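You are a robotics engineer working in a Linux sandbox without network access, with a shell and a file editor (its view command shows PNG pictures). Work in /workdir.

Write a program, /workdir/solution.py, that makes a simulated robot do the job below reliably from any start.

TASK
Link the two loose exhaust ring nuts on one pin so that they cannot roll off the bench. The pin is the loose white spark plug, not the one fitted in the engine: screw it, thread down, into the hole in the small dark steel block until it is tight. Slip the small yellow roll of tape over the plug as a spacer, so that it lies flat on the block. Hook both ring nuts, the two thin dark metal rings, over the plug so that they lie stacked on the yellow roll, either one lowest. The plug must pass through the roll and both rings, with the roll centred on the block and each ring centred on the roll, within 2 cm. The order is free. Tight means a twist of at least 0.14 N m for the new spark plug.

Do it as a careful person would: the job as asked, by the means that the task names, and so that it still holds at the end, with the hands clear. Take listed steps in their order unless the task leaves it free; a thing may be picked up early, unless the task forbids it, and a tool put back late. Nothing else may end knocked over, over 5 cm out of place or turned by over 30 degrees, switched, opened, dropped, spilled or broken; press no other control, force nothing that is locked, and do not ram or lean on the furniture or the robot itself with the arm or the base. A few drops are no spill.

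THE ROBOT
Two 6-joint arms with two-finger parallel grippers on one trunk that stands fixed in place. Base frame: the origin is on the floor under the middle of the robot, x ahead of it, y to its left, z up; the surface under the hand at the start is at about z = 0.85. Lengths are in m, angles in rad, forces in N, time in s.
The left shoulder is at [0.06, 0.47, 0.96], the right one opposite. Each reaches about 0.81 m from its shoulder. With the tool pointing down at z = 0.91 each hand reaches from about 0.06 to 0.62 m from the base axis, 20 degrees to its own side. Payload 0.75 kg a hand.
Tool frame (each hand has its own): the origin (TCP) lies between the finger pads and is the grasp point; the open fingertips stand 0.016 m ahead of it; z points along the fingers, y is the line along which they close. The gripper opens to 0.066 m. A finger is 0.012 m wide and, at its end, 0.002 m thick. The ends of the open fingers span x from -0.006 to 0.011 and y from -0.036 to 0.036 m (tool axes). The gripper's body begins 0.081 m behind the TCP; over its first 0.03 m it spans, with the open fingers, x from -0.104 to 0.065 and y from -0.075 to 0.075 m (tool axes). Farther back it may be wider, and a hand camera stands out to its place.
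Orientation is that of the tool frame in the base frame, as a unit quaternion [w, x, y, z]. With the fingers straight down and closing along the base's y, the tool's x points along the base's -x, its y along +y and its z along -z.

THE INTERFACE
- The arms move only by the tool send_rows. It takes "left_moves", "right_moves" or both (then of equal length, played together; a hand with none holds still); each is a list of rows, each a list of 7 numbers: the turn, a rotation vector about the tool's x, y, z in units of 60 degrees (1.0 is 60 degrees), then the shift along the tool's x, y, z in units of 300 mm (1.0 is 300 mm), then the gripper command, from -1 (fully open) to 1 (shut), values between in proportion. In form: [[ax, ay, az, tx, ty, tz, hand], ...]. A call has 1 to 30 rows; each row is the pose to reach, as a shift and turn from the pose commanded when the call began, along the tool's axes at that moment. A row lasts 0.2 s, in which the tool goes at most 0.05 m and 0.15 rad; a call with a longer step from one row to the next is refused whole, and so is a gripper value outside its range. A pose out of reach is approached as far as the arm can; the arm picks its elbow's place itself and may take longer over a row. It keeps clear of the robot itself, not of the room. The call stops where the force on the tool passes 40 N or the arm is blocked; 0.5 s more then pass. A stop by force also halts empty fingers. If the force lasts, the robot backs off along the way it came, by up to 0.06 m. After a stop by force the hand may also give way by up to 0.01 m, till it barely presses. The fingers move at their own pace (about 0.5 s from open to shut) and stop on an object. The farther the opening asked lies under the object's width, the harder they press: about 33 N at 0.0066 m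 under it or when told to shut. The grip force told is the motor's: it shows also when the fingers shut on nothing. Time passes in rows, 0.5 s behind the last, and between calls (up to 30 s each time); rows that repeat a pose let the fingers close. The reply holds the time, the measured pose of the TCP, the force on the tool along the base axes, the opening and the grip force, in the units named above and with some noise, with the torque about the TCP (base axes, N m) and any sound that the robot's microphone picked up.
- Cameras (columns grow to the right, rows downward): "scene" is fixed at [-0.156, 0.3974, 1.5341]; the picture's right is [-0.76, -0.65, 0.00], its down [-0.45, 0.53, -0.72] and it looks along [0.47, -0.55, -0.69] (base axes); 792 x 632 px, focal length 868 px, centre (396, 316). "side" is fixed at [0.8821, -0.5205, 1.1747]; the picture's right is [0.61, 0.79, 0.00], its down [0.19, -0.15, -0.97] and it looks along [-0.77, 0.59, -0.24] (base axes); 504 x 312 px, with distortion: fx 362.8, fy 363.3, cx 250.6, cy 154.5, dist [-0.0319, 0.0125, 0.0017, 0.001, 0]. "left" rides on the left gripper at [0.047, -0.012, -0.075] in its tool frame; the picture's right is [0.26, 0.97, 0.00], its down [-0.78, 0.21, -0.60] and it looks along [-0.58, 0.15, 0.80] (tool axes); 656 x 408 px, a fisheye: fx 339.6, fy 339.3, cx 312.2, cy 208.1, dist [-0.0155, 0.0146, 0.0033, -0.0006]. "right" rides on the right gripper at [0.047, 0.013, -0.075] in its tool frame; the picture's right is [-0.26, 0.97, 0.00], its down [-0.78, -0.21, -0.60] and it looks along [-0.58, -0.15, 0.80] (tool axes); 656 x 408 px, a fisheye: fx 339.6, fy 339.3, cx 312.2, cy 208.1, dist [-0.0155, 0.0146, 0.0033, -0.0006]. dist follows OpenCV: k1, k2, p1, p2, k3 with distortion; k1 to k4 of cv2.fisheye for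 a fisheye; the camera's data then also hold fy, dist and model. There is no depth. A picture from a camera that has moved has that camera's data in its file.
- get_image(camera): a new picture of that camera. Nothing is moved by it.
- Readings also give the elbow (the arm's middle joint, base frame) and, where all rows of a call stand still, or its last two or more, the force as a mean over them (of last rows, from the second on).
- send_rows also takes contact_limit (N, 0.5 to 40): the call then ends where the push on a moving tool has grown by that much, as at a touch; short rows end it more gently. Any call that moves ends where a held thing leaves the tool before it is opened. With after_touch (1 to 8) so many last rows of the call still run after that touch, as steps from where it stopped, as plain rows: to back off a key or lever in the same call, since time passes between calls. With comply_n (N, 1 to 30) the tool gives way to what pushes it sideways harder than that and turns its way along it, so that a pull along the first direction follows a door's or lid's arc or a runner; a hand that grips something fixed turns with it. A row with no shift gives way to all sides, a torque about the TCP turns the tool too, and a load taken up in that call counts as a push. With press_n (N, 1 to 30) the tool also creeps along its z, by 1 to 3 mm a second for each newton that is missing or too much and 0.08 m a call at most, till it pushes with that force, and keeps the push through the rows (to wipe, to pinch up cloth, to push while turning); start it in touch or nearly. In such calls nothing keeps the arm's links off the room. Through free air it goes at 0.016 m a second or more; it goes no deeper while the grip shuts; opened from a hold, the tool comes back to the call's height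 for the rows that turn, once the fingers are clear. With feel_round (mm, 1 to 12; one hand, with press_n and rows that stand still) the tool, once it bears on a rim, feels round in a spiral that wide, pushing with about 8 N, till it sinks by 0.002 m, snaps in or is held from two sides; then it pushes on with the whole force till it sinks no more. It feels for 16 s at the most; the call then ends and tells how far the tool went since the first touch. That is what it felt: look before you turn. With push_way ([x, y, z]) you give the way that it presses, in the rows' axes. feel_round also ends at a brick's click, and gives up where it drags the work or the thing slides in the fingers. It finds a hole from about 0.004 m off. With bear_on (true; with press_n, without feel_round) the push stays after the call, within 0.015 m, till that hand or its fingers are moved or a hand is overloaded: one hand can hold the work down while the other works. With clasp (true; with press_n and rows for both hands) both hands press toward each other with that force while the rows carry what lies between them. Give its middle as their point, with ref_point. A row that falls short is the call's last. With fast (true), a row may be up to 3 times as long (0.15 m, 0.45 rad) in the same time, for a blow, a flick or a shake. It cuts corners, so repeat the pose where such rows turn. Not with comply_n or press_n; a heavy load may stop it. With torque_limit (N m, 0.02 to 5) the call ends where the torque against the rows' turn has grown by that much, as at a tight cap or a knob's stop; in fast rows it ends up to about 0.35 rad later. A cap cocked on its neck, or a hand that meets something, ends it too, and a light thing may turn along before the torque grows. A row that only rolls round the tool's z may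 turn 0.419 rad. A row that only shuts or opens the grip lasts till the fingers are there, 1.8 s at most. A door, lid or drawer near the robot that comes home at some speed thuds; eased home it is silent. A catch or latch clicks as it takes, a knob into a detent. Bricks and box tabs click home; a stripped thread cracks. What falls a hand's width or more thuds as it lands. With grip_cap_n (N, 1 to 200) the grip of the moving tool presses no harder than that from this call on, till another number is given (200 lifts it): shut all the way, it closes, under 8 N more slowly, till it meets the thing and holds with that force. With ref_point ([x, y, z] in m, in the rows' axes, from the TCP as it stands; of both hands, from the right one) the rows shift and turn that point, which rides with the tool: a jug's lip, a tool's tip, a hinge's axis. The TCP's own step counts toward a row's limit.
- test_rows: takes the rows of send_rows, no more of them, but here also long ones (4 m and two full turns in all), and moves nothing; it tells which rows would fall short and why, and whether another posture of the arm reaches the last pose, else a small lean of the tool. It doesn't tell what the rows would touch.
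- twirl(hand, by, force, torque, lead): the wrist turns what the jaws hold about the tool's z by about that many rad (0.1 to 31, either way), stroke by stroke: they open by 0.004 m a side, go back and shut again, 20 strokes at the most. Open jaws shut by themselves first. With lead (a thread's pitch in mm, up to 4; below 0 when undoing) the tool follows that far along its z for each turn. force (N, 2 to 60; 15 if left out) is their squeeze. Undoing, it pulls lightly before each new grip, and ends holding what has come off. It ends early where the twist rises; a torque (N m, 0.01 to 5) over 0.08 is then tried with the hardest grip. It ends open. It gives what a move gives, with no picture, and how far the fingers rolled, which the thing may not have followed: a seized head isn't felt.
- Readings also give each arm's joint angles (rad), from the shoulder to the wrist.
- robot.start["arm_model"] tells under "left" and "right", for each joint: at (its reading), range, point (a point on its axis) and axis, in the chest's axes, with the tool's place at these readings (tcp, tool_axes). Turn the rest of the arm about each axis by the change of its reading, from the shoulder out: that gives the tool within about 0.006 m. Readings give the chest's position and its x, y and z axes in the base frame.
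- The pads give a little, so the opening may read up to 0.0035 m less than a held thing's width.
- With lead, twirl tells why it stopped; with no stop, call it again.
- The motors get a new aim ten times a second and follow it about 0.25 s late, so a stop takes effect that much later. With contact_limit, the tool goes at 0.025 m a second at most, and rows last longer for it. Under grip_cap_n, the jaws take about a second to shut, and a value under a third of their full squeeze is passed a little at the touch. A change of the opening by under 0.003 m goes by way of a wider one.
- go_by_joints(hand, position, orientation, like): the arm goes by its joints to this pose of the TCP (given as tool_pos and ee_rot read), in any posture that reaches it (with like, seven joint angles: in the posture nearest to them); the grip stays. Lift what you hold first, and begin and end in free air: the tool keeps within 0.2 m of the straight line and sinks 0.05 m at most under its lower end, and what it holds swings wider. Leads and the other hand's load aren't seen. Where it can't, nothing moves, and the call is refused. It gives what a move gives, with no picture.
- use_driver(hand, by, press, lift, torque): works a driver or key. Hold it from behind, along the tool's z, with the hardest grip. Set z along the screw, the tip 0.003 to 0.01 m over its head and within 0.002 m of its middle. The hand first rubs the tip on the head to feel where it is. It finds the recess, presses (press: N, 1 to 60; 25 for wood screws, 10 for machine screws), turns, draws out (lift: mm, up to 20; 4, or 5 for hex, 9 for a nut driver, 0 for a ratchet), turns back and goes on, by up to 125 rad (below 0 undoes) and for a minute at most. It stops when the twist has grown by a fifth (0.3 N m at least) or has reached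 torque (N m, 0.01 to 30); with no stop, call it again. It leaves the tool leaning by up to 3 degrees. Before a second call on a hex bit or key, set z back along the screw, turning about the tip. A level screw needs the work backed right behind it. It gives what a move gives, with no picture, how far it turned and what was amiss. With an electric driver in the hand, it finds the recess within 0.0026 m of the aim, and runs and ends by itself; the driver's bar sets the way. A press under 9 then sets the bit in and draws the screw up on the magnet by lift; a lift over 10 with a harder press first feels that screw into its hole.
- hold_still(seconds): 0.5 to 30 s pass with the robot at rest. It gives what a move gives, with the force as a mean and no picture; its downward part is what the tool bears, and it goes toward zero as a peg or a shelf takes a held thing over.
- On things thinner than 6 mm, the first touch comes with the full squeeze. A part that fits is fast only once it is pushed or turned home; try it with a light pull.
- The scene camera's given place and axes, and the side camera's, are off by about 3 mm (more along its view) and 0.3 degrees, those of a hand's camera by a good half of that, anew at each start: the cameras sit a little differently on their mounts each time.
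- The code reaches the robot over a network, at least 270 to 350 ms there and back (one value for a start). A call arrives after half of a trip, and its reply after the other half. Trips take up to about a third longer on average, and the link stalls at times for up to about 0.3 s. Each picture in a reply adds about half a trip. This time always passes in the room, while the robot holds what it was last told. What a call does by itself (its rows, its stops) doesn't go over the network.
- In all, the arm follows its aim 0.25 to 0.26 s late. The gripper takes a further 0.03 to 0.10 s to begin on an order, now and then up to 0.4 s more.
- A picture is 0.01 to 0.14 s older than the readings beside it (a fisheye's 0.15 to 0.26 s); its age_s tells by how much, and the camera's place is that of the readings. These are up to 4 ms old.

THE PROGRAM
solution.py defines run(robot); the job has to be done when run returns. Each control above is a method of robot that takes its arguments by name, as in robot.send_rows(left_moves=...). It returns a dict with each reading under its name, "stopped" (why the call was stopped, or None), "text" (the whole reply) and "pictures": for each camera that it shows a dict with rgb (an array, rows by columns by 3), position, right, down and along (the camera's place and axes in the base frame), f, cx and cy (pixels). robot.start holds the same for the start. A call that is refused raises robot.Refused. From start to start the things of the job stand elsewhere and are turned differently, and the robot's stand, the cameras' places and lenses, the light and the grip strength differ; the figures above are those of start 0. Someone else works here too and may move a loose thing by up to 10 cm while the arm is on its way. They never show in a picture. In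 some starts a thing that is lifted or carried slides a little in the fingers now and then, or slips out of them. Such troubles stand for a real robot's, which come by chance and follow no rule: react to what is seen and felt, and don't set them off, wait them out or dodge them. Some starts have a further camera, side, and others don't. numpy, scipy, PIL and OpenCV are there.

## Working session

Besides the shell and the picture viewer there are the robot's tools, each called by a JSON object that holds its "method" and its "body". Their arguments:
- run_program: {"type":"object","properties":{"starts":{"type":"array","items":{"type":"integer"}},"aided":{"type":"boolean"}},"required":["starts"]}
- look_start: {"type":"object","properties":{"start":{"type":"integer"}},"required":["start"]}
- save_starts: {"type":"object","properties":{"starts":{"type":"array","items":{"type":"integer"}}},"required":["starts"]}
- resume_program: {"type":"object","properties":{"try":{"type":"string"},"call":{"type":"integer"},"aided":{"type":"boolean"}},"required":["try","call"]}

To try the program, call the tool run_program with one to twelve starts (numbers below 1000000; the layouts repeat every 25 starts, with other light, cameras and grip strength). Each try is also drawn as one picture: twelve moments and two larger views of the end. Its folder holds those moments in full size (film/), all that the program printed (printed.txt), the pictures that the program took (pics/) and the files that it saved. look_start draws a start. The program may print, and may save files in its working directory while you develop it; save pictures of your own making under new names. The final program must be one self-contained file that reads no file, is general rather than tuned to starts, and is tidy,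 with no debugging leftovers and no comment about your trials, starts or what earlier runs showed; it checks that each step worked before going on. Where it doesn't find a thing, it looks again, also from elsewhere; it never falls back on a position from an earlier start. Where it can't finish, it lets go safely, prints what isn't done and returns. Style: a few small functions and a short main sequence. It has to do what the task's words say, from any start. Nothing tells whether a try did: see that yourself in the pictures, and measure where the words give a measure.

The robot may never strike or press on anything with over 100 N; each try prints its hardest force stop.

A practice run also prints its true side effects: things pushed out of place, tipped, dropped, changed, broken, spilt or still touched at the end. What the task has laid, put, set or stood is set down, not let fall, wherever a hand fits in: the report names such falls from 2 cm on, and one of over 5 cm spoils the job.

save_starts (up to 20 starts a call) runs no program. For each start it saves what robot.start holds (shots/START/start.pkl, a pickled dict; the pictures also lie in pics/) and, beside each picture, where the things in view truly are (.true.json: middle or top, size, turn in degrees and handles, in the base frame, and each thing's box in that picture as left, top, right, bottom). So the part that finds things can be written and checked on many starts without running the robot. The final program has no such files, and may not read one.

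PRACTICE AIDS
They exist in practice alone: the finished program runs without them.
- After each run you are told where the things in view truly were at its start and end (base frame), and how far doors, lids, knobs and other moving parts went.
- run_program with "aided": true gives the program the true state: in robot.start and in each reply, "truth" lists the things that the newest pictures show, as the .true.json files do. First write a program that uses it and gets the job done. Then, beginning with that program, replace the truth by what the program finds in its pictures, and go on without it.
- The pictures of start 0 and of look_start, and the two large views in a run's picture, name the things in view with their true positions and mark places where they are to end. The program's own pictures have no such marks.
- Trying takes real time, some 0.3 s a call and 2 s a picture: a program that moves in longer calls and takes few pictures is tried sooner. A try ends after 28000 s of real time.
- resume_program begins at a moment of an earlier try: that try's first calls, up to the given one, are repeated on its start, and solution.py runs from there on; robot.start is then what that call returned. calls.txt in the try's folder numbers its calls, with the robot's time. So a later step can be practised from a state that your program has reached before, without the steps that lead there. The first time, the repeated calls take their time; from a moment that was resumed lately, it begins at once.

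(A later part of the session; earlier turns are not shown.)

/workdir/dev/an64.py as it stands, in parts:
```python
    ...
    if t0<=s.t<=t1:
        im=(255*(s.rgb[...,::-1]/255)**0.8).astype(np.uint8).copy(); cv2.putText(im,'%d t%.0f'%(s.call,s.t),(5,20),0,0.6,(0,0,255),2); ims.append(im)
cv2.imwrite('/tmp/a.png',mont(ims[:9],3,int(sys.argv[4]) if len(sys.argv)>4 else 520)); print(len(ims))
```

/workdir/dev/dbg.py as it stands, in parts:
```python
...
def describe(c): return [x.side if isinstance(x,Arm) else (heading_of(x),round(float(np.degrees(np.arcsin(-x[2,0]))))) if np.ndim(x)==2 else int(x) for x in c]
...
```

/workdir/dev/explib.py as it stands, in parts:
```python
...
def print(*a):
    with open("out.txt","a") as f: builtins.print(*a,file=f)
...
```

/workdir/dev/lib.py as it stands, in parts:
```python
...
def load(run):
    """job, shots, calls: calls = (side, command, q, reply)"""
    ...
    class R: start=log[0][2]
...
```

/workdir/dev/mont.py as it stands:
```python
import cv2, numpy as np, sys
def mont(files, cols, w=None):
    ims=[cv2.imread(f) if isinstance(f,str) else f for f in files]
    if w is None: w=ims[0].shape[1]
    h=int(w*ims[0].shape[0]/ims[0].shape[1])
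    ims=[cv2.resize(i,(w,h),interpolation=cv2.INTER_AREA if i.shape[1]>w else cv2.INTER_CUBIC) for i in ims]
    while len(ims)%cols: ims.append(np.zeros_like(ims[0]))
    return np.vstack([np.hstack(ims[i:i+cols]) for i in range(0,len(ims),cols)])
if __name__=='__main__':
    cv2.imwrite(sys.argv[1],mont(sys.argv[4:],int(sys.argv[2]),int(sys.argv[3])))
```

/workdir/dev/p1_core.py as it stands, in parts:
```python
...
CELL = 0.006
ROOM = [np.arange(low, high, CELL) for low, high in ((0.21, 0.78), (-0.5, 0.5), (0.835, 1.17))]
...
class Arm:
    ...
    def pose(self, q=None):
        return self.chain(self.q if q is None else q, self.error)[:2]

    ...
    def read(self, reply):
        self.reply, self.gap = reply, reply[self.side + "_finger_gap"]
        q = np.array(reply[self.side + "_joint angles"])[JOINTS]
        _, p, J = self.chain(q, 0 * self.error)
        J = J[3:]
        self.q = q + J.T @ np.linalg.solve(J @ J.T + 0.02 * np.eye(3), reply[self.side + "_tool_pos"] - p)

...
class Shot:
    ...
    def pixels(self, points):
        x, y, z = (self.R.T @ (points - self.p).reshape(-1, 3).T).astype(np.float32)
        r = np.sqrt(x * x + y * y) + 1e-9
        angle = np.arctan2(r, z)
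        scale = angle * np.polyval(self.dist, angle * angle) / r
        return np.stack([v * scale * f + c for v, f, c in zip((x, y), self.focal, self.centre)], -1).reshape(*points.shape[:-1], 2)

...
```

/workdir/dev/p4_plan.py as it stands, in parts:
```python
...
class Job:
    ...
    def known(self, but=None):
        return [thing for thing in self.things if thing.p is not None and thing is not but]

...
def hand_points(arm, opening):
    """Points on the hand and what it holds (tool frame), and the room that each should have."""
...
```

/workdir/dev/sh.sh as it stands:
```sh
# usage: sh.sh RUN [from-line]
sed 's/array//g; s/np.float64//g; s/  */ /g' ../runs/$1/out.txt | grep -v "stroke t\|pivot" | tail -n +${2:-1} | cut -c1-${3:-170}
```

```bash
cd /workdir/dev; for s in 52 54 82 58 60 63 65 66; do echo "== $s $(grep 'turn the plug' ../runs/023_start$s/out.txt | head -1) $(tail -1 ../runs/023_start$s/out.txt) $(grep calibrated ../runs/023_start$s/out.txt)"; grep "stroke t" ../runs/023_start$s/out.txt | awk '{printf "%s ",$6}' | rev | cut -c1-170 | rev; echo; done; sh sh.sh 023_start66 1 150 | head -40; grep pivot ../runs/023_start66/out.txt | cut -c1-100 | head -50
```

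```text
== 52   choice turn the plug cost 0.5 ['right', (117, 0), (-3, 0)] real time 1425 {'send_rows': 1123, 'get_image': 153} cpu 61 calibrated 0.40749690570098107 cross 15

== 54   choice turn the plug cost 2.8 ['right', (109, 10), (-11, 10)] real time 1374 {'send_rows': 1090, 'get_image': 146} cpu 59 calibrated 0.4145198183588539 cross 64

== 82   choice turn the plug cost 0.5 ['right', (107, 0), (-13, 0)] real time 1385 {'send_rows': 1104, 'get_image': 157} cpu 59 calibrated 0.43742661160157564 cross 46

== 58   choice turn the plug cost 3.1 ['right', (111, 20), (-9, 20)] real time 1318 {'send_rows': 1029, 'get_image': 152} cpu 60 calibrated 0.4443367840615977 cross 18

== 60   choice turn the plug cost 3.1 ['right', (116, 20), (-4, 20)] real time 1325 {'send_rows': 1027, 'get_image': 154} cpu 64 calibrated 0.41989834652817126 cross 61

== 63   choice turn the plug cost 3.6 ['right', (93, 20), (-27, 20)] real time 1424 {'send_rows': 1153, 'get_image': 140} cpu 58 calibrated 0.43730964201017264 cross 45

== 65   choice turn the plug cost 2.4 ['right', (70, 0), (-50, 0)] real time 1396 {'send_rows': 1109, 'get_image': 212} cpu 62 calibrated 0.34592076874824246 cross 5

== 66   choice turn the plug cost 5.8 ['right', (111, 20), (51, 20)] real time 2140 {'send_rows': 1745, 'get_image': 213} cpu 93 calibrated 0.399830795189438 cross 70

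calibrated 0.399830795189438 cross 70
 search block [(([ 0.4224, -0.0257, 0.85 ]), ([0., 0.]), (0.88))]
 search tape [(([ 0.4283, -0.2142, 0.85 ]), ([0., 0.]), (0.73))]
 search ring [(([0.2972, 0.1265, 0.85 ]), ([0., 0.]), (0.79))]
 search ring [(([0.2913, 0.0482, 0.85 ]), ([0., 0.]), (0.65))]
 search plug [(([ 0.342 , -0.1497, 0.85 ]), ([0., 0.]), (0.64)), (([ 0.4878, -0.0002, 0.872 ]), ([0., 0.]), (0.24))]
 choice take the plug cost 0.8 ['right', (49, 20), 20]
 confirm plug [0.2 0.2 0. ] 0.54 far [0. 0. 0.] 0.54 
 gripped t 121.4 miss [-0.8 0.1 -0.2] [-0.1 0.1 0.5] gap 0.0211
 choice bring the plug to the block cost 0.4 [(71, 20)]
 hold [([-1.2, 0.1, 0.6]), ([-0., -1., 0.]), (0.46)] [([0.8, 0.8, 0.1]), ([-1., 2., 0.]), (0.45)] 0.0211
 confirm block [-0.3 -0.2 0. ] 0.67 far [-0. -0. 0.] 0.67 
 pressed [-0.41 0.37 -0.79] 0 [6.2, 8.9, 18.1]
 pressed [-0.38 0.5 0.12] 0 [-11.4, -10.8, 7.2]
 over hole [-0.36 0.16 3.76]
 truth [('stand', [0.421, -0.026, 0.861], -129.0, 0), ('plug', [0.42, -0.027, 0.913], -67.0, 1)]
 pressed [ 0.66 0.74 -2.06] 0 [1.8, -0.1, 13.3]
 truth [('stand', [0.42, -0.027, 0.861], -129.0, 0), ('plug', [0.42, -0.027, 0.907], -66.0, 0)]
 choice turn the plug cost 5.8 ['right', (111, 20), (51, 20)]
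 choice look at the block cost 1.0 [(111, 20), (51, 20)]
 confirm plug [ 0.5 -0.7 0. ] 0.64 far [ 1. -1. 0.] 0.64 
 choice turn the plug cost 5.6 [(111, 20), (51, 20)]
 travel right bow 2 risk 10.6
 truth [('stand', [0.372, -0.121, 0.861], 141.0, 0), ('plug', [0.372, -0.121, 0.894], -172.0, 0)]
 choice look at the block cost 1.0 [(111, 20), (51, 20)]
 confirm plug [9. 3. 0.] 0.06 far [-84. 21. 0.] 0.34 
SETBACK the plug is not where it was
 search block [(([0.3127, 0.2725, 0.85 ]), ([0., 0.]), (0.52))]
 search plug [(([ 0.3737, -0.1209, 0.8576]), ([0., 0.]), (0.72))]
 search tape [(([ 0.4256, -0.2412, 0.85 ]), ([0., 0.]), (0.72))]
 search ring [(([0.2971, 0.1262, 0.85 ]), ([0., 0.]), (0.83))]
 search ring [(([0.2907, 0.0494, 0.85 ]), ([0., 0.]), (0.71))]
 choice turn the plug cost 0.5 ['right', (108, 0), (-12, 0)]
 choice look at the block cost 0.2 [(88, 10), (28, 10)]
 confirm plug [ 1. -0.1 0. ] 0.71 far [ 1. -0. 0.] 0.71 
 choice turn the plug cost 0.5 [(108, 0), (-12, 0)]
 truth [('stand', [0.37, -0.118, 0.861], 171.0, 0), ('plug', [0.37, -0.118, 0.894], -142.0, 0)]
 choice look at the block cost 0.2 [(88, 10), (28, 10)]
 travel right bow 1 risk 10.2
 confirm plug [-2.1 -0.2 0. ] 0.67 far [-2. -0. 0.] 0.67 
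   pivot [-1.5 -0.3] [ 0.4233 -0.0257] [([0.42, -0.027, 0.861], -129.0)]
   pivot [-0.5 -0.5] [ 0.4226 -0.0259] [([0.421, -0.028, 0.861], -130.0)]
   pivot [-1.4 -1.7] [ 0.4223 -0.0262] [([0.42, -0.029, 0.861], -132.0)]
   pivot [ 1.3 -1.8] [ 0.4216 -0.027 ] [([0.421, -0.029, 0.861], -132.0)]
   pivot [-2.1 -1. ] [ 0.4223 -0.0279] [([0.42, -0.032, 0.861], -134.0)]
   pivot [-1.2 -2.8] [ 0.4212 -0.0284] [([0.419, -0.033, 0.861], -136.0)]
   pivot [-1.4 -2.2] [ 0.4207 -0.0298] [([0.419, -0.034, 0.861], -137.0)]
   pivot [-2.8 -3.7] [ 0.42   -0.0309] [([0.417, -0.037, 0.861], -138.0)]
   pivot [-1.6 -4. ] [ 0.4186 -0.0328] [([0.416, -0.039, 0.861], -139.0)]
   pivot [-0.3 -3.9] [ 0.4177 -0.0348] [([0.416, -0.04, 0.861], -141.0)]
   pivot [-1.2 -2.4] [ 0.4176 -0.0367] [([0.416, -0.041, 0.861], -141.0)]
   pivot [-0.1 -2.7] [ 0.417  -0.0379] [([0.415, -0.042, 0.861], -142.0)]
   pivot [-2.6 -1.9] [ 0.4169 -0.0392] [([0.414, -0.044, 0.861], -141.0)]
   pivot [ 0.1 -2.7] [ 0.4156 -0.0402] [([0.415, -0.044, 0.861], -143.0)]
   pivot [-3.  -2.9] [ 0.4156 -0.0416] [([0.413, -0.048, 0.861], -144.0)]
   pivot [-0.9 -4.5] [ 0.4142 -0.043 ] [([0.412, -0.049, 0.861], -145.0)]
   pivot [-3.1 -2.9] [ 0.4137 -0.0453] [([0.411, -0.052, 0.861], -148.0)]
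   pivot [-3.3 -4.7] [ 0.4121 -0.0467] [([0.409, -0.055, 0.861], -150.0)]
   pivot [-1.7 -4.8] [ 0.4105 -0.0491] [([0.408, -0.056, 0.861], -152.0)]
   pivot [-1.9 -3.4] [ 0.4097 -0.0515] [([0.408, -0.059, 0.861], -154.0)]
   pivot [-2.1 -5.1] [ 0.4087 -0.0532] [([0.406, -0.061, 0.861], -156.0)]
   pivot [-0.6 -4.2] [ 0.4077 -0.0558] [([0.406, -0.062, 0.861], -157.0)]
   pivot [-0.4 -3.7] [ 0.4074 -0.0579] [([0.406, -0.064, 0.861], -159.0)]
   pivot [-2.  -3.4] [ 0.4072 -0.0597] [([0.404, -0.066, 0.861], -160.0)]
   pivot [-2.5 -4.2] [ 0.4061 -0.0614] [([0.403, -0.068, 0.861], -163.0)]
   pivot [ 0.4 -4. ] [ 0.4049 -0.0635] [([0.404, -0.068, 0.861], -163.0)]
   pivot [-1.5 -3.9] [ 0.4051 -0.0655] [([0.402, -0.07, 0.861], -164.0)]
   pivot [-2.2 -2.1] [ 0.4043 -0.0674] [([0.401, -0.072, 0.861], -165.0)]
   pivot [-1.8 -2.8] [ 0.4032 -0.0685] [([0.4, -0.072, 0.861], -165.0)]
   pivot [-2.7 -1.3] [ 0.4023 -0.0699] [([0.399, -0.075, 0.861], -166.0)]
   pivot [-3.4 -3.8] [ 0.401  -0.0706] [([0.397, -0.077, 0.861], -167.0)]
   pivot [-1.2 -3.9] [ 0.3993 -0.0724] [([0.397, -0.078, 0.861], -168.0)]
   pivot [-0.  -3.1] [ 0.3987 -0.0744] [([0.398, -0.078, 0.861], -169.0)]
   pivot [-1.8 -2.4] [ 0.3987 -0.0759] [([0.396, -0.081, 0.861], -170.0)]
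   pivot [-3.1 -3.2] [ 0.3978 -0.0771] [([0.394, -0.083, 0.861], -172.0)]
   pivot [-0.7 -3.2] [ 0.3962 -0.0788] [([0.394, -0.083, 0.861], -172.0)]
   pivot [-0.7 -2.7] [ 0.3959 -0.0803] [([0.394, -0.084, 0.861], -173.0)]
   pivot [-2.1 -2.3] [ 0.3956 -0.0817] [([0.393, -0.086, 0.861], -175.0)]
   pivot [-2.8 -2.5] [ 0.3945 -0.0829] [([0.392, -0.088, 0.861], -178.0)]
   pivot [-2. -4.] [ 0.3931 -0.0841] [([0.39, -0.09, 0.861], -179.0)]
   pivot [-0.5 -3.5] [ 0.3921 -0.0861] [([0.39, -0.09, 0.861], 180.0)]
   pivot [-3.4 -1.3] [ 0.3919 -0.0879] [([0.388, -0.093, 0.861], 179.0)]
   pivot [-1.  -2.8] [ 0.3902 -0.0886] [([0.388, -0.094, 0.861], 178.0)]
   pivot [-2.7 -2.7] [ 0.3897 -0.0899] [([0.386, -0.096, 0.861], 177.0)]
   pivot [-1.9 -4.3] [ 0.3883 -0.0913] [([0.385, -0.097, 0.861], 176.0)]
   pivot [-0.3 -3.5] [ 0.3874 -0.0935] [([0.386, -0.098, 0.861], 175.0)]
   pivot [-1.2 -2.3] [ 0.3872 -0.0952] [([0.385, -0.099, 0.861], 174.0)]
   pivot [-1.  -2.4] [ 0.3866 -0.0964] [([0.384, -0.1, 0.861], 173.0)]
   pivot [-0.7 -2.8] [ 0.3862 -0.0975] [([0.384, -0.101, 0.861], 172.0)]
   pivot [ 0.  -1.2] [ 0.3858 -0.0989] [([0.385, -0.101, 0.861], 171.0)]bash: rev: command not found
bash: rev: command not found
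bash: rev: command not found
bash: rev: command not found
bash: rev: command not found
bash: rev: command not found
bash: rev: command not found
bash: rev: command not found
bash: rev: command not found
bash: rev: command not found
bash: rev: command not found
bash: rev: command not found
bash: rev: command not found
bash: rev: command not found
bash: rev: command not found
bash: rev: command not found
```

View /workdir/runs/023_start60/film.png

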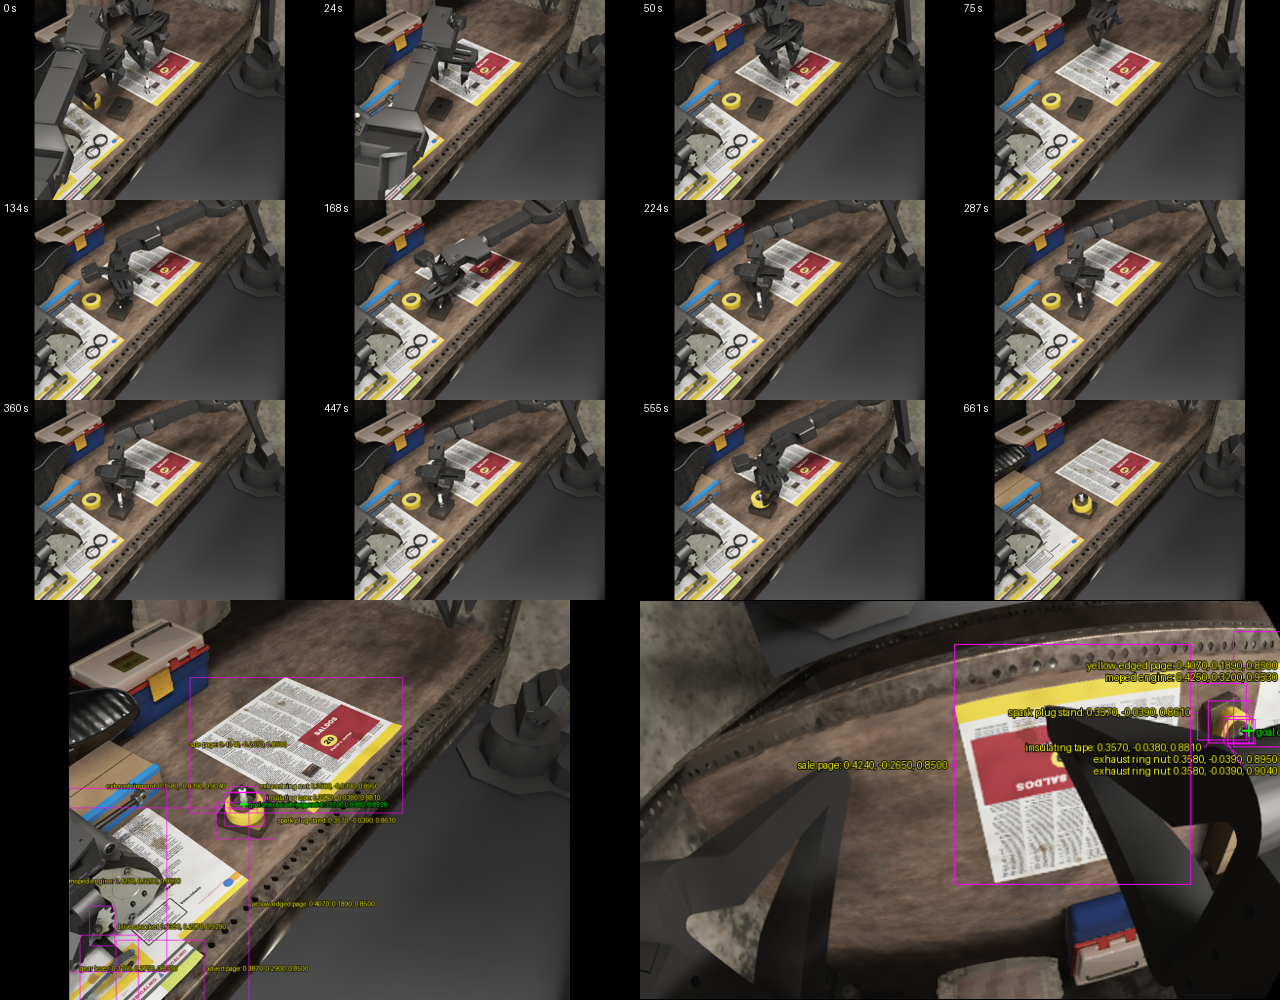

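```bash
cd /workdir/dev; cat > an78.py <<'E'
exec(open('lib.py').read())
job,shots,calls=load(sys.argv[1]); last=None
for side,cmd,q,ta,o in calls:
    a=job.arms[side=='right']; R,p=a.pose(q)
    T=[(t['centre'],t.get('yaw'),t.get('tilt')) for t in o.get('truth',[]) if sys.argv[2] in t['name']]
    if T and T!=last or float(sys.argv[3])<o['t']<float(sys.argv[4]): print(o['t'],side[0],np.round(p,3),describe([R])[0],o[side+'_elbow'],o[side+'_wrist_force'],T)
    last=T or last
E
python3 an78.py 023_start60 saddle 530 640 | cut -c1-190; sh sh.sh 023_start60 | grep -n "choice\|travel"
```

```text
3.1 r [ 0.197 -0.397  1.12 ] (1, 0) [-0.0639, -0.528, 1.233] [7.5, 5.5, 7.0] [([0.627, 0.056, 0.986], -81.0, 0)]
532.0 r [ 0.44  -0.01   0.942] (29, 20) [0.198, -0.283, 1.159] [-10.9, -13.6, -0.2] [([0.627, 0.056, 0.986], -81.0, 0)]
534.4 r [ 0.445 -0.008  0.879] (29, 20) [0.208, -0.273, 1.142] [1.6, 3.9, 5.6] [([0.627, 0.056, 0.986], -81.0, 0)]
535.8 r [ 0.461 -0.     0.872] (30, 20) [0.219, -0.264, 1.1209] [-12.4, -15.0, 0.8] [([0.626, 0.056, 0.986], -81.0, 0)]
537.7 r [0.461 0.    0.872] (30, 20) [0.219, -0.264, 1.1209] [-5.1, -4.4, -0.7] [([0.625, 0.056, 0.986], -81.0, 0)]
539.7 r [ 0.441 -0.013  0.935] (29, 20) [0.1989, -0.283, 1.1581] [16.9, 21.7, -1.0] [([0.624, 0.056, 0.986], -81.0, 0)]
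543.2 r [0.278 0.024 0.996] (56, 10) [0.1389, -0.2791, 1.186] [1.0, 1.2, -9.6] [([0.624, 0.056, 0.986], -81.0, 0)]
547.1 r [ 0.266 -0.077  0.997] (115, 10) [0.1239, -0.362, 1.2388] [9.0, 17.2, 2.8] []
551.5 r [ 0.359 -0.038  0.974] (55, 20) [0.151, -0.3369, 1.2199] [-4.2, -5.3, 0.5] [([0.624, 0.056, 0.986], -81.0, 0)]
553.2 r [ 0.357 -0.04   0.959] (55, 20) [0.1509, -0.3361, 1.219] [-0.1, 3.7, 6.4] [([0.624, 0.056, 0.986], -81.0, 0)]
555.3 r [ 0.358 -0.039  0.915] (55, 20) [0.1589, -0.3251, 1.2109] [2.7, 2.2, 5.4] [([0.624, 0.056, 0.986], -81.0, 0)]
556.9 r [ 0.356 -0.038  0.895] (56, 20) [0.1619, -0.32, 1.207] [2.8, 2.7, 6.7] [([0.624, 0.056, 0.986], -81.0, 0)]
558.6 r [ 0.356 -0.038  0.895] (56, 20) [0.1619, -0.32, 1.207] [-3.3, -5.1, -2.7] [([0.624, 0.056, 0.986], -81.0, 0)]
560.0 r [ 0.356 -0.038  0.895] (56, 20) [0.1619, -0.32, 1.207] [-4.3, -5.5, -3.4] [([0.624, 0.056, 0.986], -81.0, 0)]
561.8 r [ 0.346 -0.056  0.951] (56, 20) [0.143, -0.349, 1.2281] [-0.1, 1.2, -8.9] [([0.624, 0.056, 0.986], -81.0, 0)]
565.3 r [0.28  0.025 0.997] (55, 10) [0.1401, -0.279, 1.185] [-8.8, -23.3, -6.3] [([0.624, 0.056, 0.986], -81.0, 0)]
569.2 r [ 0.265 -0.074  0.995] (115, 10) [0.1261, -0.359, 1.2369] [10.3, 17.4, 2.9] []
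575.0 r [0.318 0.073 0.939] (64, 20) [0.1581, -0.258, 1.1581] [-6.8, -17.9, -1.5] [([0.624, 0.056, 0.986], -81.0, 0)]
577.4 r [0.319 0.079 0.878] (65, 20) [0.1641, -0.2461, 1.141] [3.0, 3.3, 6.0] [([0.624, 0.056, 0.986], -81.0, 0)]
578.8 r [0.327 0.095 0.87 ] (65, 20) [0.1699, -0.232, 1.1181] [-10.5, -21.0, 0.5] []
580.7 r [0.327 0.095 0.87 ] (65, 20) [0.1699, -0.232, 1.1181] [-1.3, -3.9, -0.3] []
582.7 r [0.316 0.075 0.935] (65, 20) [0.1589, -0.256, 1.1551] [11.7, 24.7, -1.2] []
586.2 r [0.277 0.022 0.994] (56, 9) [0.139, -0.2801, 1.1859] [4.7, 9.6, -3.3] []
590.1 r [ 0.267 -0.074  0.998] (115, 10) [0.1249, -0.3609, 1.238] [9.6, 18.4, 2.5] []
594.4 r [ 0.355 -0.041  0.973] (56, 21) [0.147, -0.343, 1.2238] [-9.6, -13.7, -3.3] []
596.1 r [ 0.356 -0.04   0.959] (55, 22) [0.1471, -0.3419, 1.224] [0.9, 2.4, 6.0] []
597.9 r [ 0.356 -0.04   0.932] (55, 22) [0.1509, -0.3362, 1.2189] [1.9, 1.4, 7.0] []
599.5 r [ 0.355 -0.04   0.913] (56, 23) [0.154, -0.3309, 1.2159] [0.4, 1.9, 6.1] []
601.2 r [ 0.355 -0.04   0.912] (56, 23) [0.154, -0.3309, 1.2159] [3.5, 4.3, -0.2] []
602.8 r [ 0.356 -0.04   0.913] (56, 23) [0.154, -0.3309, 1.2159] [1.9, 1.5, -1.2] []
604.6 r [ 0.343 -0.059  0.966] (56, 22) [0.136, -0.359, 1.2348] [-0.4, 1.5, -8.8] []
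608.1 r [0.279 0.024 0.998] (56, 11) [0.1381, -0.2821, 1.189] [-8.5, -22.2, -6.6] []
612.0 r [ 0.268 -0.074  0.997] (115, 10) [0.1271, -0.358, 1.2368] [10.5, 16.7, 3.3] []
617.2 r [0.283 0.105 0.926] (47, 38) [0.118, -0.261, 1.175] [-3.9, -18.6, 1.0] []
619.4 r [0.299 0.125 0.879] (47, 38) [0.131, -0.2341, 1.142] [-7.1, -18.9, 3.0] []
621.0 r [0.312 0.138 0.87 ] (47, 38) [0.138, -0.2231, 1.123] [-6.9, -22.4, 1.0] []
623.1 r [0.313 0.138 0.871] (47, 38) [0.138, -0.2231, 1.123] [0.6, -0.4, 0.3] []
625.0 r [0.282 0.108 0.923] (47, 38) [0.1181, -0.258, 1.1721] [5.7, 22.5, -4.0] []
628.4 r [0.278 0.024 0.994] (56, 10) [0.1389, -0.279, 1.186] [-0.6, 1.1, -9.6] []
632.3 r [ 0.267 -0.076  0.999] (115, 10) [0.125, -0.3609, 1.2379] [9.2, 17.1, 3.8] []
636.5 r [ 0.352 -0.044  0.973] (56, 39) [0.1229, -0.377, 1.2439] [9.7, 16.3, -1.3] []
638.2 r [ 0.353 -0.044  0.959] (55, 39) [0.127, -0.3719, 1.242] [2.4, 0.7, 7.1] []
7: choice take the plug cost 0.2 ['right', (49, 10), 10]
10: choice bring the plug to the block cost 0.1 [(56, 10)]
19: choice turn the plug cost 3.1 ['right', (116, 20), (-4, 20)]
20: choice look at the block cost 0.5 [(116, 10), (56, 10)]
21: travel right bow 2 risk 8.7
23: choice turn the plug cost 3.1 [(116, 20), (-4, 20)]
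24: travel right bow 1 risk 10.2
26: choice look at the block cost 0.5 [(116, 10), (56, 10)]
29: choice take the tape cost 13.7 ['right', (29, 20), 20]
32: choice look at the block cost 0.5 [(115, 10), (55, 10)]
36: choice bring the tape to the block cost 0.3 [(55, 20)]
40: choice look at the block cost 0.5 [(115, 10), (55, 10)]
43: choice take the ring cost 16.6 ['right', (65, 20), 20]
46: choice look at the block cost 0.5 [(116, 10), (56, 10)]
50: choice bring the ring to the block cost 0.3 [(55, 20)]
54: choice look at the block cost 0.5 [(115, 10), (55, 10)]
57: choice take the ring cost 4.3 ['right', (47, 38), 38]
60: choice look at the block cost 0.5 [(115, 10), (55, 10)]
64: choice bring the ring to the block cost 1.3 [(56, 38)]
68: choice look at the block cost 0.5 [(116, 10), (56, 10)]
```

```bash
cd /workdir/dev; ls ../runs/023_start60/film | head -30; cat > an79.py <<'E'
exec(open('lib.py').read())
run=sys.argv[1]; job,shots,calls=load(run)
H=((job.room==0)*ROOM[2][1:]).max(-1)
im=cv2.resize(cv2.applyColorMap((np.clip((H-0.85)/0.3,0,1)*255).astype(np.uint8)[::-1,::-1],cv2.COLORMAP_JET),None,fx=5,fy=5,interpolation=0)
def uv(p): return int((ROOM[1][-1]-p[1])/CELL*5),int((ROOM[0][-1]-p[0])/CELL*5)
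for t in job.known(): cv2.circle(im,uv(t.p),int(t.radius/CELL*5),(255,255,255))
for side,cmd,q,ta,o in calls:
    if any(abs(o['t']-float(x))<0.05 for x in sys.argv[2:]):
        a=job.arms[side=='right']; R,p=a.pose(q); P,m=hand_points(a,0.06); W=p+P@R.T
        d=ndimage.map_coordinates(job.room,((W-[e[0] for e in ROOM])/CELL-0.5).T,order=1,mode='nearest')
        for w in W: cv2.circle(im,uv(w),3,[int(v) for v in cv2.applyColorMap(np.uint8([[np.clip((w[2]-0.85)/0.3,0,1)*255]]),cv2.COLORMAP_JET)[0,0]],-1); cv2.circle(im,uv(w),4,(255,255,255))
        for i in np.argsort(d)[:4]: print(P[i],W[i],d[i])
S=[s for s in shots if abs(s.t-float(sys.argv[2]))<6]
cv2.imwrite('/tmp/a.png',np.vstack([im,cv2.resize(S[0].rgb[...,::-1],(im.shape[1],im.shape[1]*408//656))]))
E
python3 an79.py 023_start60 535.8
```

```text
00_0s.png
01_24s.png
02_50s.png
03_75s.png
04_134s.png
05_168s.png
06_224s.png
07_287s.png
08_360s.png
09_447s.png
10_555s.png
11_661s.png
[-0.025  0.09  -0.075] [0.4147 0.0774 0.9504] 0.007616928
[-0.04   0.075 -0.081] [0.4326 0.0703 0.9611] 0.017788822
[-0.04   0.075 -0.11 ] [0.424  0.0656 0.9884] 0.019659745
[-0.0163  0.07   -0.0443] [0.4266 0.061  0.9186] 0.02443735
```

View /tmp/a.png

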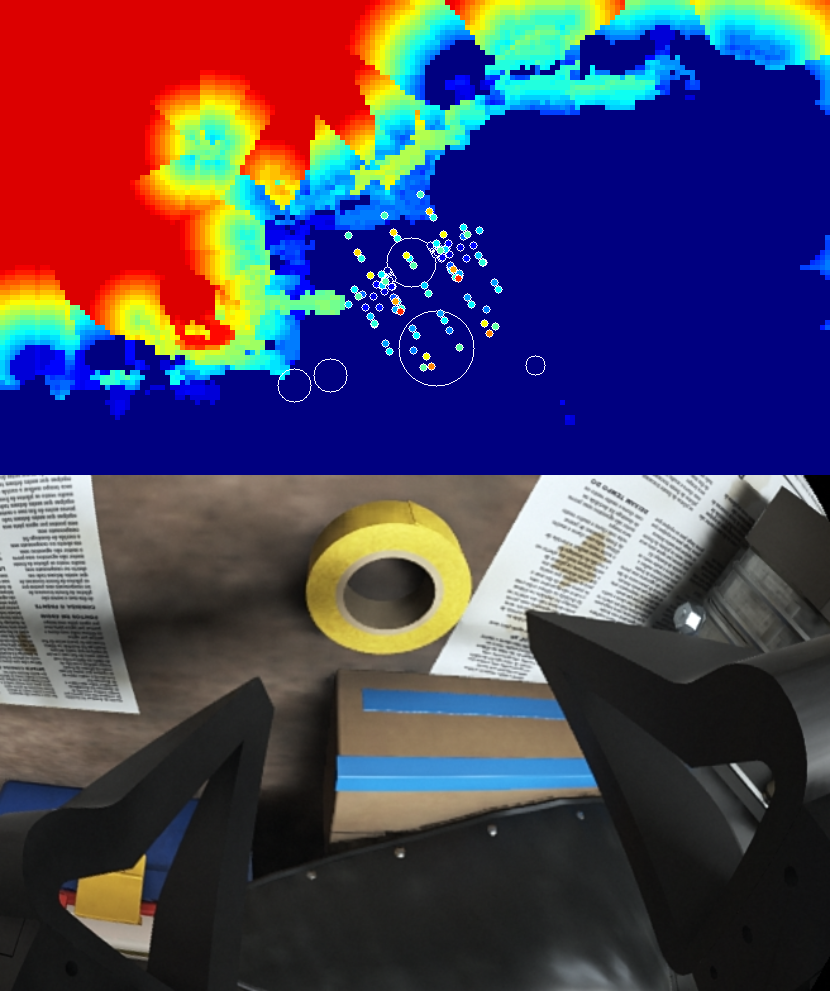

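```bash
cd /workdir/dev; cat > an80.py <<'E'
exec(open('lib.py').read())
run=sys.argv[1]; job,shots,calls=load(run); ims=[]
for s in shots:
    u=s.pixels(np.array([0.6,0.03,0.95]))
    if s.t>525 and 0<u[0]<656 and 0<u[1]<430:
        im=(255*(s.rgb[...,::-1]/255)**0.6).astype(np.uint8).copy(); cv2.putText(im,'%d t%.0f'%(s.call,s.t),(5,20),0,0.7,(0,0,255),2); ims.append(im)
        print(s.t,[(t['centre'],t.get('yaw'),t.get('tilt')) for t in s.truth if 'saddle' in t['name'] or 'box' in t['name'] and 'air' not in t['name'] or 'carton' in t['name']])
for f in('00_0s','10_555s','11_661s'):
    im=cv2.imread('../runs/%s/film/%s.png'%(run,f)); print(im.shape); h=im.shape[0]; ims.append(cv2.resize((255*(im[:h*5//8,:h*5//8*656//408]/255)**0.6).astype(np.uint8),(656,408)))
cv2.imwrite('/tmp/a.png',mont(ims[-12:],4,380))
E
python3 an80.py 023_start60
```

```text
532.0 [([0.581, 0.081, 0.881], -86.0, 0), ([0.627, 0.056, 0.986], -81.0, 0)]
543.2 [([0.58, 0.081, 0.881], -86.0, 0), ([0.624, 0.056, 0.986], -81.0, 0)]
551.5 [([0.58, 0.081, 0.881], -86.0, 0), ([0.624, 0.056, 0.986], -81.0, 0)]
553.2 [([0.58, 0.081, 0.881], -86.0, 0), ([0.624, 0.056, 0.986], -81.0, 0)]
556.9 [([0.58, 0.081, 0.881], -86.0, 0), ([0.624, 0.056, 0.986], -81.0, 0)]
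565.3 [([0.58, 0.081, 0.881], -86.0, 0), ([0.624, 0.056, 0.986], -81.0, 0)]
575.0 [([0.58, 0.081, 0.881], -86.0, 0), ([0.624, 0.056, 0.986], -81.0, 0)]
586.2 [([0.572, 0.081, 0.881], -86.0, 0)]
594.4 [([0.572, 0.081, 0.881], -86.0, 0)]
596.1 [([0.572, 0.081, 0.881], -86.0, 0)]
599.5 [([0.572, 0.081, 0.881], -86.0, 0)]
608.1 [([0.572, 0.081, 0.881], -86.0, 0)]
617.2 [([0.572, 0.081, 0.881], -86.0, 0)]
628.4 [([0.575, 0.083, 0.881], -88.0, 0)]
636.5 [([0.575, 0.083, 0.881], -88.0, 0)]
638.2 [([0.575, 0.083, 0.881], -88.0, 0)]
641.7 [([0.575, 0.083, 0.881], -88.0, 0)]
650.1 [([0.575, 0.083, 0.881], -88.0, 0)]
(400, 640, 3)
(400, 640, 3)
(400, 640, 3)
```

View /tmp/a.png

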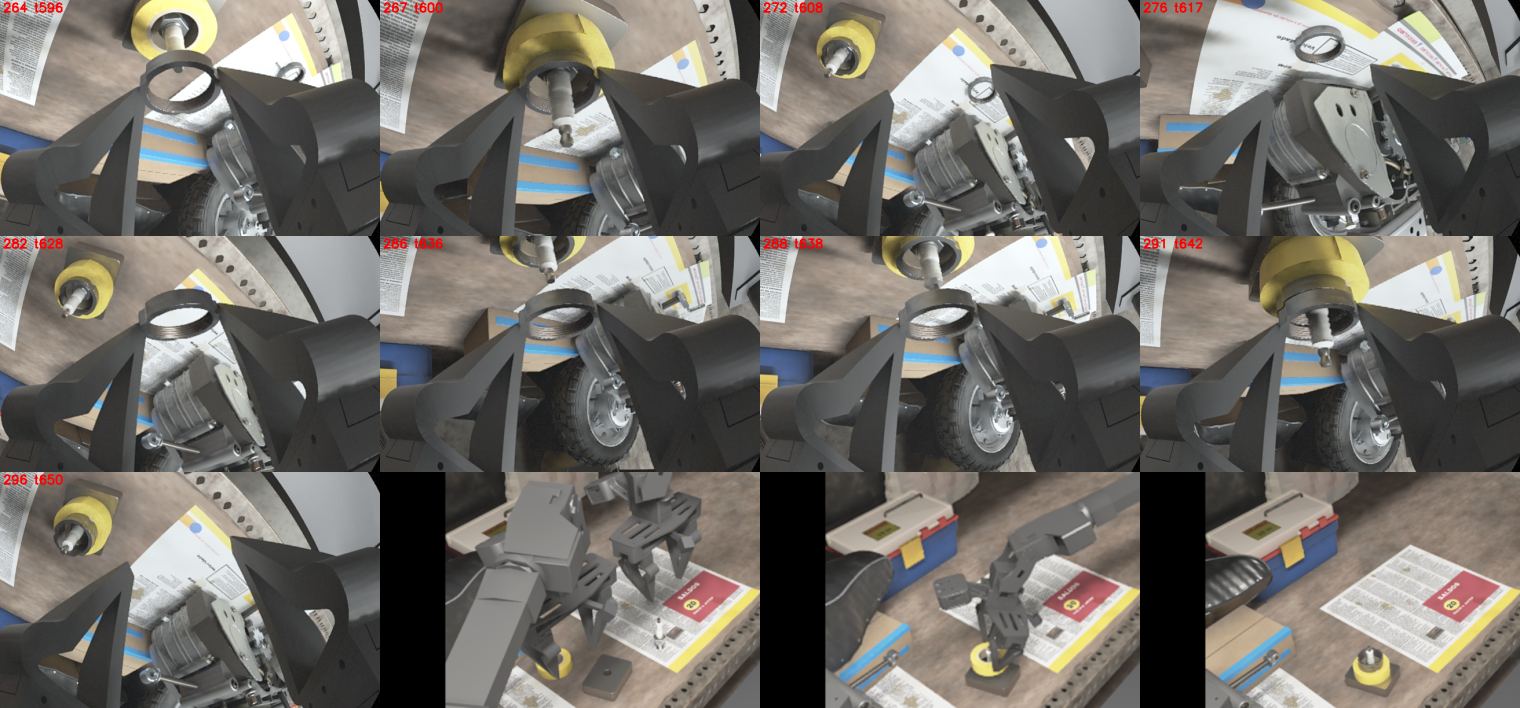

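```bash
cd /workdir/shots; python3 - <<'E'
import json,glob
for s in range(40):
    T={}
    for f in glob.glob(f'{s}/**/*.true.json',recursive=True):
        d=json.load(open(f)); d=d if isinstance(d,list) else d.get('things',d)
        for t in d:
            if any(k in t['name'] for k in('saddle','carton','cardboard','moped engine')): T[t['name']]=(t.get('centre') or t.get('middle'),t.get('yaw',t.get('turn')))
    e=[v for k,v in T.items() if 'engine' in k]
    if s<25 or s==35: print(s,{k[-8:]:([round(a-b,3) for a,b in zip(v[0],e[0][0])],v[1]) for k,v in T.items() if 'engine' not in k} if e else T)
E
cd ../dev; for r in 023_start58 023_start52 023_start66 023_start65; do python3 an78.py $r saddle 0 0 | cut -c1-190 | awk '{print $1,$NF,$(NF-1),$(NF-2),$(NF-3),$(NF-4)}' | head -5; done
```

```text
0 {'k saddle': ([0.182, -0.266, 0.033], -90.0)}
1 {}
2 {'k saddle': ([0.189, -0.265, 0.033], -91.0)}
3 {}
4 {'k saddle': ([0.183, -0.265, 0.033], -90.0)}
5 {'k saddle': ([0.186, -0.265, 0.033], -91.0)}
6 {'k saddle': ([0.186, -0.265, 0.033], -91.0)}
7 {'k saddle': ([0.185, -0.265, 0.033], -91.0)}
8 {'k saddle': ([0.186, -0.265, 0.033], -91.0)}
9 {'k saddle': ([0.187, -0.265, 0.033], -91.0)}
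10 {'k saddle': ([0.202, -0.264, 0.033], -81.0)}
11 {'k saddle': ([0.182, -0.265, 0.033], -90.0)}
12 {}
13 {}
14 {'k saddle': ([0.182, -0.266, 0.033], -90.0)}
15 {}
16 {'k saddle': ([0.185, -0.265, 0.033], -91.0)}
17 {'k saddle': ([0.19, -0.265, 0.033], -91.0)}
18 {'k saddle': ([0.185, -0.265, 0.033], -91.0)}
19 {'k saddle': ([0.182, -0.265, 0.033], -90.0)}
20 {'k saddle': ([0.182, -0.266, 0.033], -90.0)}
21 {}
22 {'k saddle': ([0.184, -0.265, 0.033], -91.0)}
23 {'k saddle': ([0.182, -0.265, 0.033], -90.0)}
24 {'k saddle': ([0.19, -0.265, 0.033], -91.0)}
35 {'k saddle': ([0.202, -0.264, 0.033], -81.0)}
2.5 0)] -91.0, 0.986], 0.055, [([0.661,
584.1 0)] -91.0, 0.986], 0.055, [([0.662,
585.5 0)] -91.0, 0.986], 0.056, [([0.665,
587.4 0)] -91.0, 0.986], 0.056, [([0.666,
589.5 0)] -92.0, 0.986], 0.056, [([0.666,
2.6 0)] -91.0, 0.986], 0.055, [([0.664,
550.5 0)] -91.0, 0.986], 0.055, [([0.665,
551.9 0)] -92.0, 0.986], 0.056, [([0.666,
553.8 0)] -92.0, 0.986], 0.056, [([0.665,
555.9 0)] -92.0, 0.986], 0.057, [([0.664,
2.9 0)] -91.0, 0.986], 0.055, [([0.61,
948.5 0)] -91.0, 0.986], 0.055, [([0.611,
950.7 0)] -91.0, 0.986], 0.055, [([0.615,
952.6 0)] -92.0, 0.986], 0.055, [([0.616,
991.7 0)] -92.0, 0.986], 0.055, [([0.617,Traceback (most recent call last):
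  File "/workdir/dev/an78.py", line 2, in <module>
    job,shots,calls=load(sys.argv[1]); last=None
                    ~~~~^^^^^^^^^^^^^
  File "<string>", line 13, in load
FileNotFoundError: [Errno 2] No such file or directory: '/workdir/dev/cache_old/0.29820_339.6.pkl'
```

```bash
cd /workdir/dev; cat > an81.py <<'E'
exec(open('lib.py').read())
run=sys.argv[1]; job,shots,calls=load(run); np.set_printoptions(precision=1)
t0,t1=float(sys.argv[2]),float(sys.argv[3]); prev=None
for side,cmd,q,ta,o in calls:
    if t0<=o['t']<=t1:
        a=job.arms[side=='right']; R,p=a.pose(q); Rc,pc=a.pose(cmd); tip=p+0.012*R[:,2]
        T={t['name']:t for t in o.get('truth',[])}; b=T.get('spark plug stand'); g=T.get('new spark plug')
        print(o['t'],'tip',tip*1e3,describe([R])[0],'cmd-tip',(pc+0.012*Rc[:,2]-tip)*1e3,'gap',o[side+'_finger_gap'],'F',o[side+'_wrist_force'],'Tz',o[side+'_wrist_torque'][2],b and (b['centre'][:2],b['yaw']),g and g['yaw'])
E
python3 an81.py 023_start66 270 305; for s in 52 54 82 58 60 63 65 66; do echo "== $s"; grep "stroke t" ../runs/023_start$s/out.txt | tail -26| awk '{printf "%s ",$6}' ; echo; grep pivot ../runs/023_start$s/out.txt | sed -n '1p;$p' | cut -c30-100;  done
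```

```text
271.8 tip [418.3 -42.9 895.5] (51, 20) cmd-tip [-6.8 -3.4 -6.7] gap 0.0189 F [15.8, 14.7, 7.8] Tz 0.07 ([0.415, -0.044], -143.0) 171.0
275.1 tip [415.9 -41.2 894.2] (111, 20) cmd-tip [ 0.2 -1.4 -2.8] gap 0.0338 F [-14.6, -12.1, -2.1] Tz -0.15 ([0.415, -0.045], -143.0) 171.0
276.6 tip [415.3 -41.6 894.3] (111, 20) cmd-tip [ 0.2 -0.6  6. ] gap 0.0189 F [-5.7, -4.3, -0.6] Tz -0.14 ([0.415, -0.045], -143.0) 171.0
279.3 tip [416.5 -45.3 894.2] (51, 20) cmd-tip [-7.3 -2.7 -6.3] gap 0.0189 F [15.7, 14.0, 8.3] Tz 0.06 ([0.413, -0.048], -144.0) 111.0
282.5 tip [413.6 -43.9 893.5] (111, 20) cmd-tip [ 0.7 -0.5 -1.7] gap 0.0338 F [-16.1, -13.7, -1.7] Tz -0.15 ([0.412, -0.048], -144.0) 111.0
284.0 tip [413.6 -44.4 894. ] (111, 20) cmd-tip [0.2 0.4 6.7] gap 0.0189 F [-13.4, -12.7, -1.8] Tz -0.14 ([0.413, -0.048], -144.0) 111.0
286.7 tip [416.2 -46.3 893.5] (51, 19) cmd-tip [-7.4 -3.2 -4.9] gap 0.0189 F [15.9, 15.2, 7.7] Tz 0.05 ([0.412, -0.049], -145.0) 51.0
289.8 tip [413.7 -44.  895. ] (111, 20) cmd-tip [ 0.7 -1.7 -2.2] gap 0.0338 F [-15.6, -14.3, -2.2] Tz -0.14 ([0.412, -0.049], -145.0) 51.0
291.3 tip [413.6 -43.9 895. ] (111, 20) cmd-tip [ 0.2 -1.4  6.6] gap 0.0189 F [5.8, 6.2, 0.3] Tz 0.1 ([0.414, -0.048], -145.0) 51.0
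293.9 tip [415.8 -48.7 894.8] (50, 20) cmd-tip [-7.2 -1.3 -5.3] gap 0.0189 F [14.3, 12.2, 7.7] Tz 0.04 ([0.411, -0.052], -148.0) -10.0
297.2 tip [411.8 -47.8 894.4] (111, 20) cmd-tip [ 1.  -0.8 -2.4] gap 0.0338 F [-15.6, -13.0, -1.4] Tz -0.17 ([0.411, -0.052], -148.0) -10.0
298.7 tip [411.6 -48.1 894.4] (111, 20) cmd-tip [ 0.6 -0.   6.3] gap 0.0189 F [-5.6, -5.5, -0.2] Tz -0.13 ([0.411, -0.052], -148.0) -10.0
301.4 tip [413.1 -52.2 894.5] (51, 20) cmd-tip [-6.8 -1.5 -5.7] gap 0.0189 F [12.0, 10.3, 6.0] Tz 0.04 ([0.409, -0.055], -150.0) -69.0
304.8 tip [409.8 -49.1 894. ] (111, 20) cmd-tip [ 1.7 -0.7 -2.4] gap 0.0338 F [-14.4, -11.9, -1.3] Tz -0.09 ([0.409, -0.055], -150.0) -70.0
== 52
0.0 0.03 0.04 0.04 0.02 0.0 0.01 0.04 -0.01 -0.01 -0.01 0.01 -0.01 0.04 0.02 -0.02 0.03 0.01 0.06 -0.02 0.04 0.06 -0.01 0.21 0.27 0.37 
 -0.0417] [([0.347, -0.045, 0.861], 74.0)]
 -0.0426] [([0.347, -0.046, 0.861], 73.0)]
== 54
0.02 0.03 0.04 0.06 0.04 0.04 -0.03 -0.01 0.03 0.03 0.04 0.05 -0.02 0.02 0.06 -0.06 0.03 0.05 0.02 0.17 0.21 0.16 0.23 0.21 0.3 0.34 
0.1341] [([0.343, -0.133, 0.861], 26.0)]
 -0.1391] [([0.341, -0.139, 0.861], 21.0)]
== 82
0.01 -0.02 -0.01 -0.04 -0.02 0.01 0.0 -0.07 0.02 -0.02 0.05 0.04 0.07 0.08 0.06 0.08 0.0 0.01 0.05 0.0 0.06 0.06 0.01 0.21 0.35 0.41 
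 -0.161 ] [([0.353, -0.159, 0.861], 121.0)]
 -0.1629] [([0.353, -0.162, 0.861], 115.0)]
== 58
0.18 0.06 0.05 0.02 -0.03 0.05 0.08 0.1 0.09 0.04 0.03 0.0 -0.03 0.04 0.12 0.1 0.07 0.04 0.05 0.03 0.02 0.05 0.11 0.19 0.35 0.29 
 -0.0361] [([0.407, -0.036, 0.861], -78.0)]
 -0.0563] [([0.405, -0.056, 0.861], -97.0)]
== 60
0.08 0.05 0.08 0.05 0.03 0.01 0.0 0.07 0.1 0.1 0.13 0.05 0.02 0.01 -0.01 0.03 0.07 0.07 0.21 0.19 0.24 0.24 0.22 0.19 0.35 0.4 
 -0.027 ] [([0.361, -0.031, 0.861], 105.0)]
 -0.0347] [([0.36, -0.04, 0.861], 101.0)]
== 63
0.02 0.04 0.04 0.04 0.03 0.07 0.01 0.06 0.03 0.04 0.03 0.03 0.09 0.13 0.0 -0.01 0.0 -0.01 0.02 0.02 0.22 0.35 0.2 0.25 0.2 0.31 
 -0.1126] [([0.328, -0.115, 0.861], -31.0)]
 -0.1165] [([0.328, -0.118, 0.861], -36.0)]
== 65
0.12 0.07 0.09 0.06 0.12 0.11 0.11 0.13 0.06 0.13 0.08 0.18 0.04 0.06 0.22 0.15 0.03 0.09 0.14 0.15 0.05 0.06 0.1 0.11 0.28 0.42 
 -0.1423] [([0.333, -0.138, 0.861], 110.0)]
 -0.1442] [([0.333, -0.139, 0.861], 110.0)]
== 66
0.35 0.35 0.15 0.13 0.18 0.12 0.09 0.13 0.21 0.23 0.17 0.27 0.15 0.1 0.12 0.27 0.26 0.45 0.3 0.12 0.32 0.26 0.34 0.26 0.22 0.48 
 -0.0257] [([0.42, -0.027, 0.861], -129.0)]
0.1197] [([0.37, -0.118, 0.861], -176.0)]
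```

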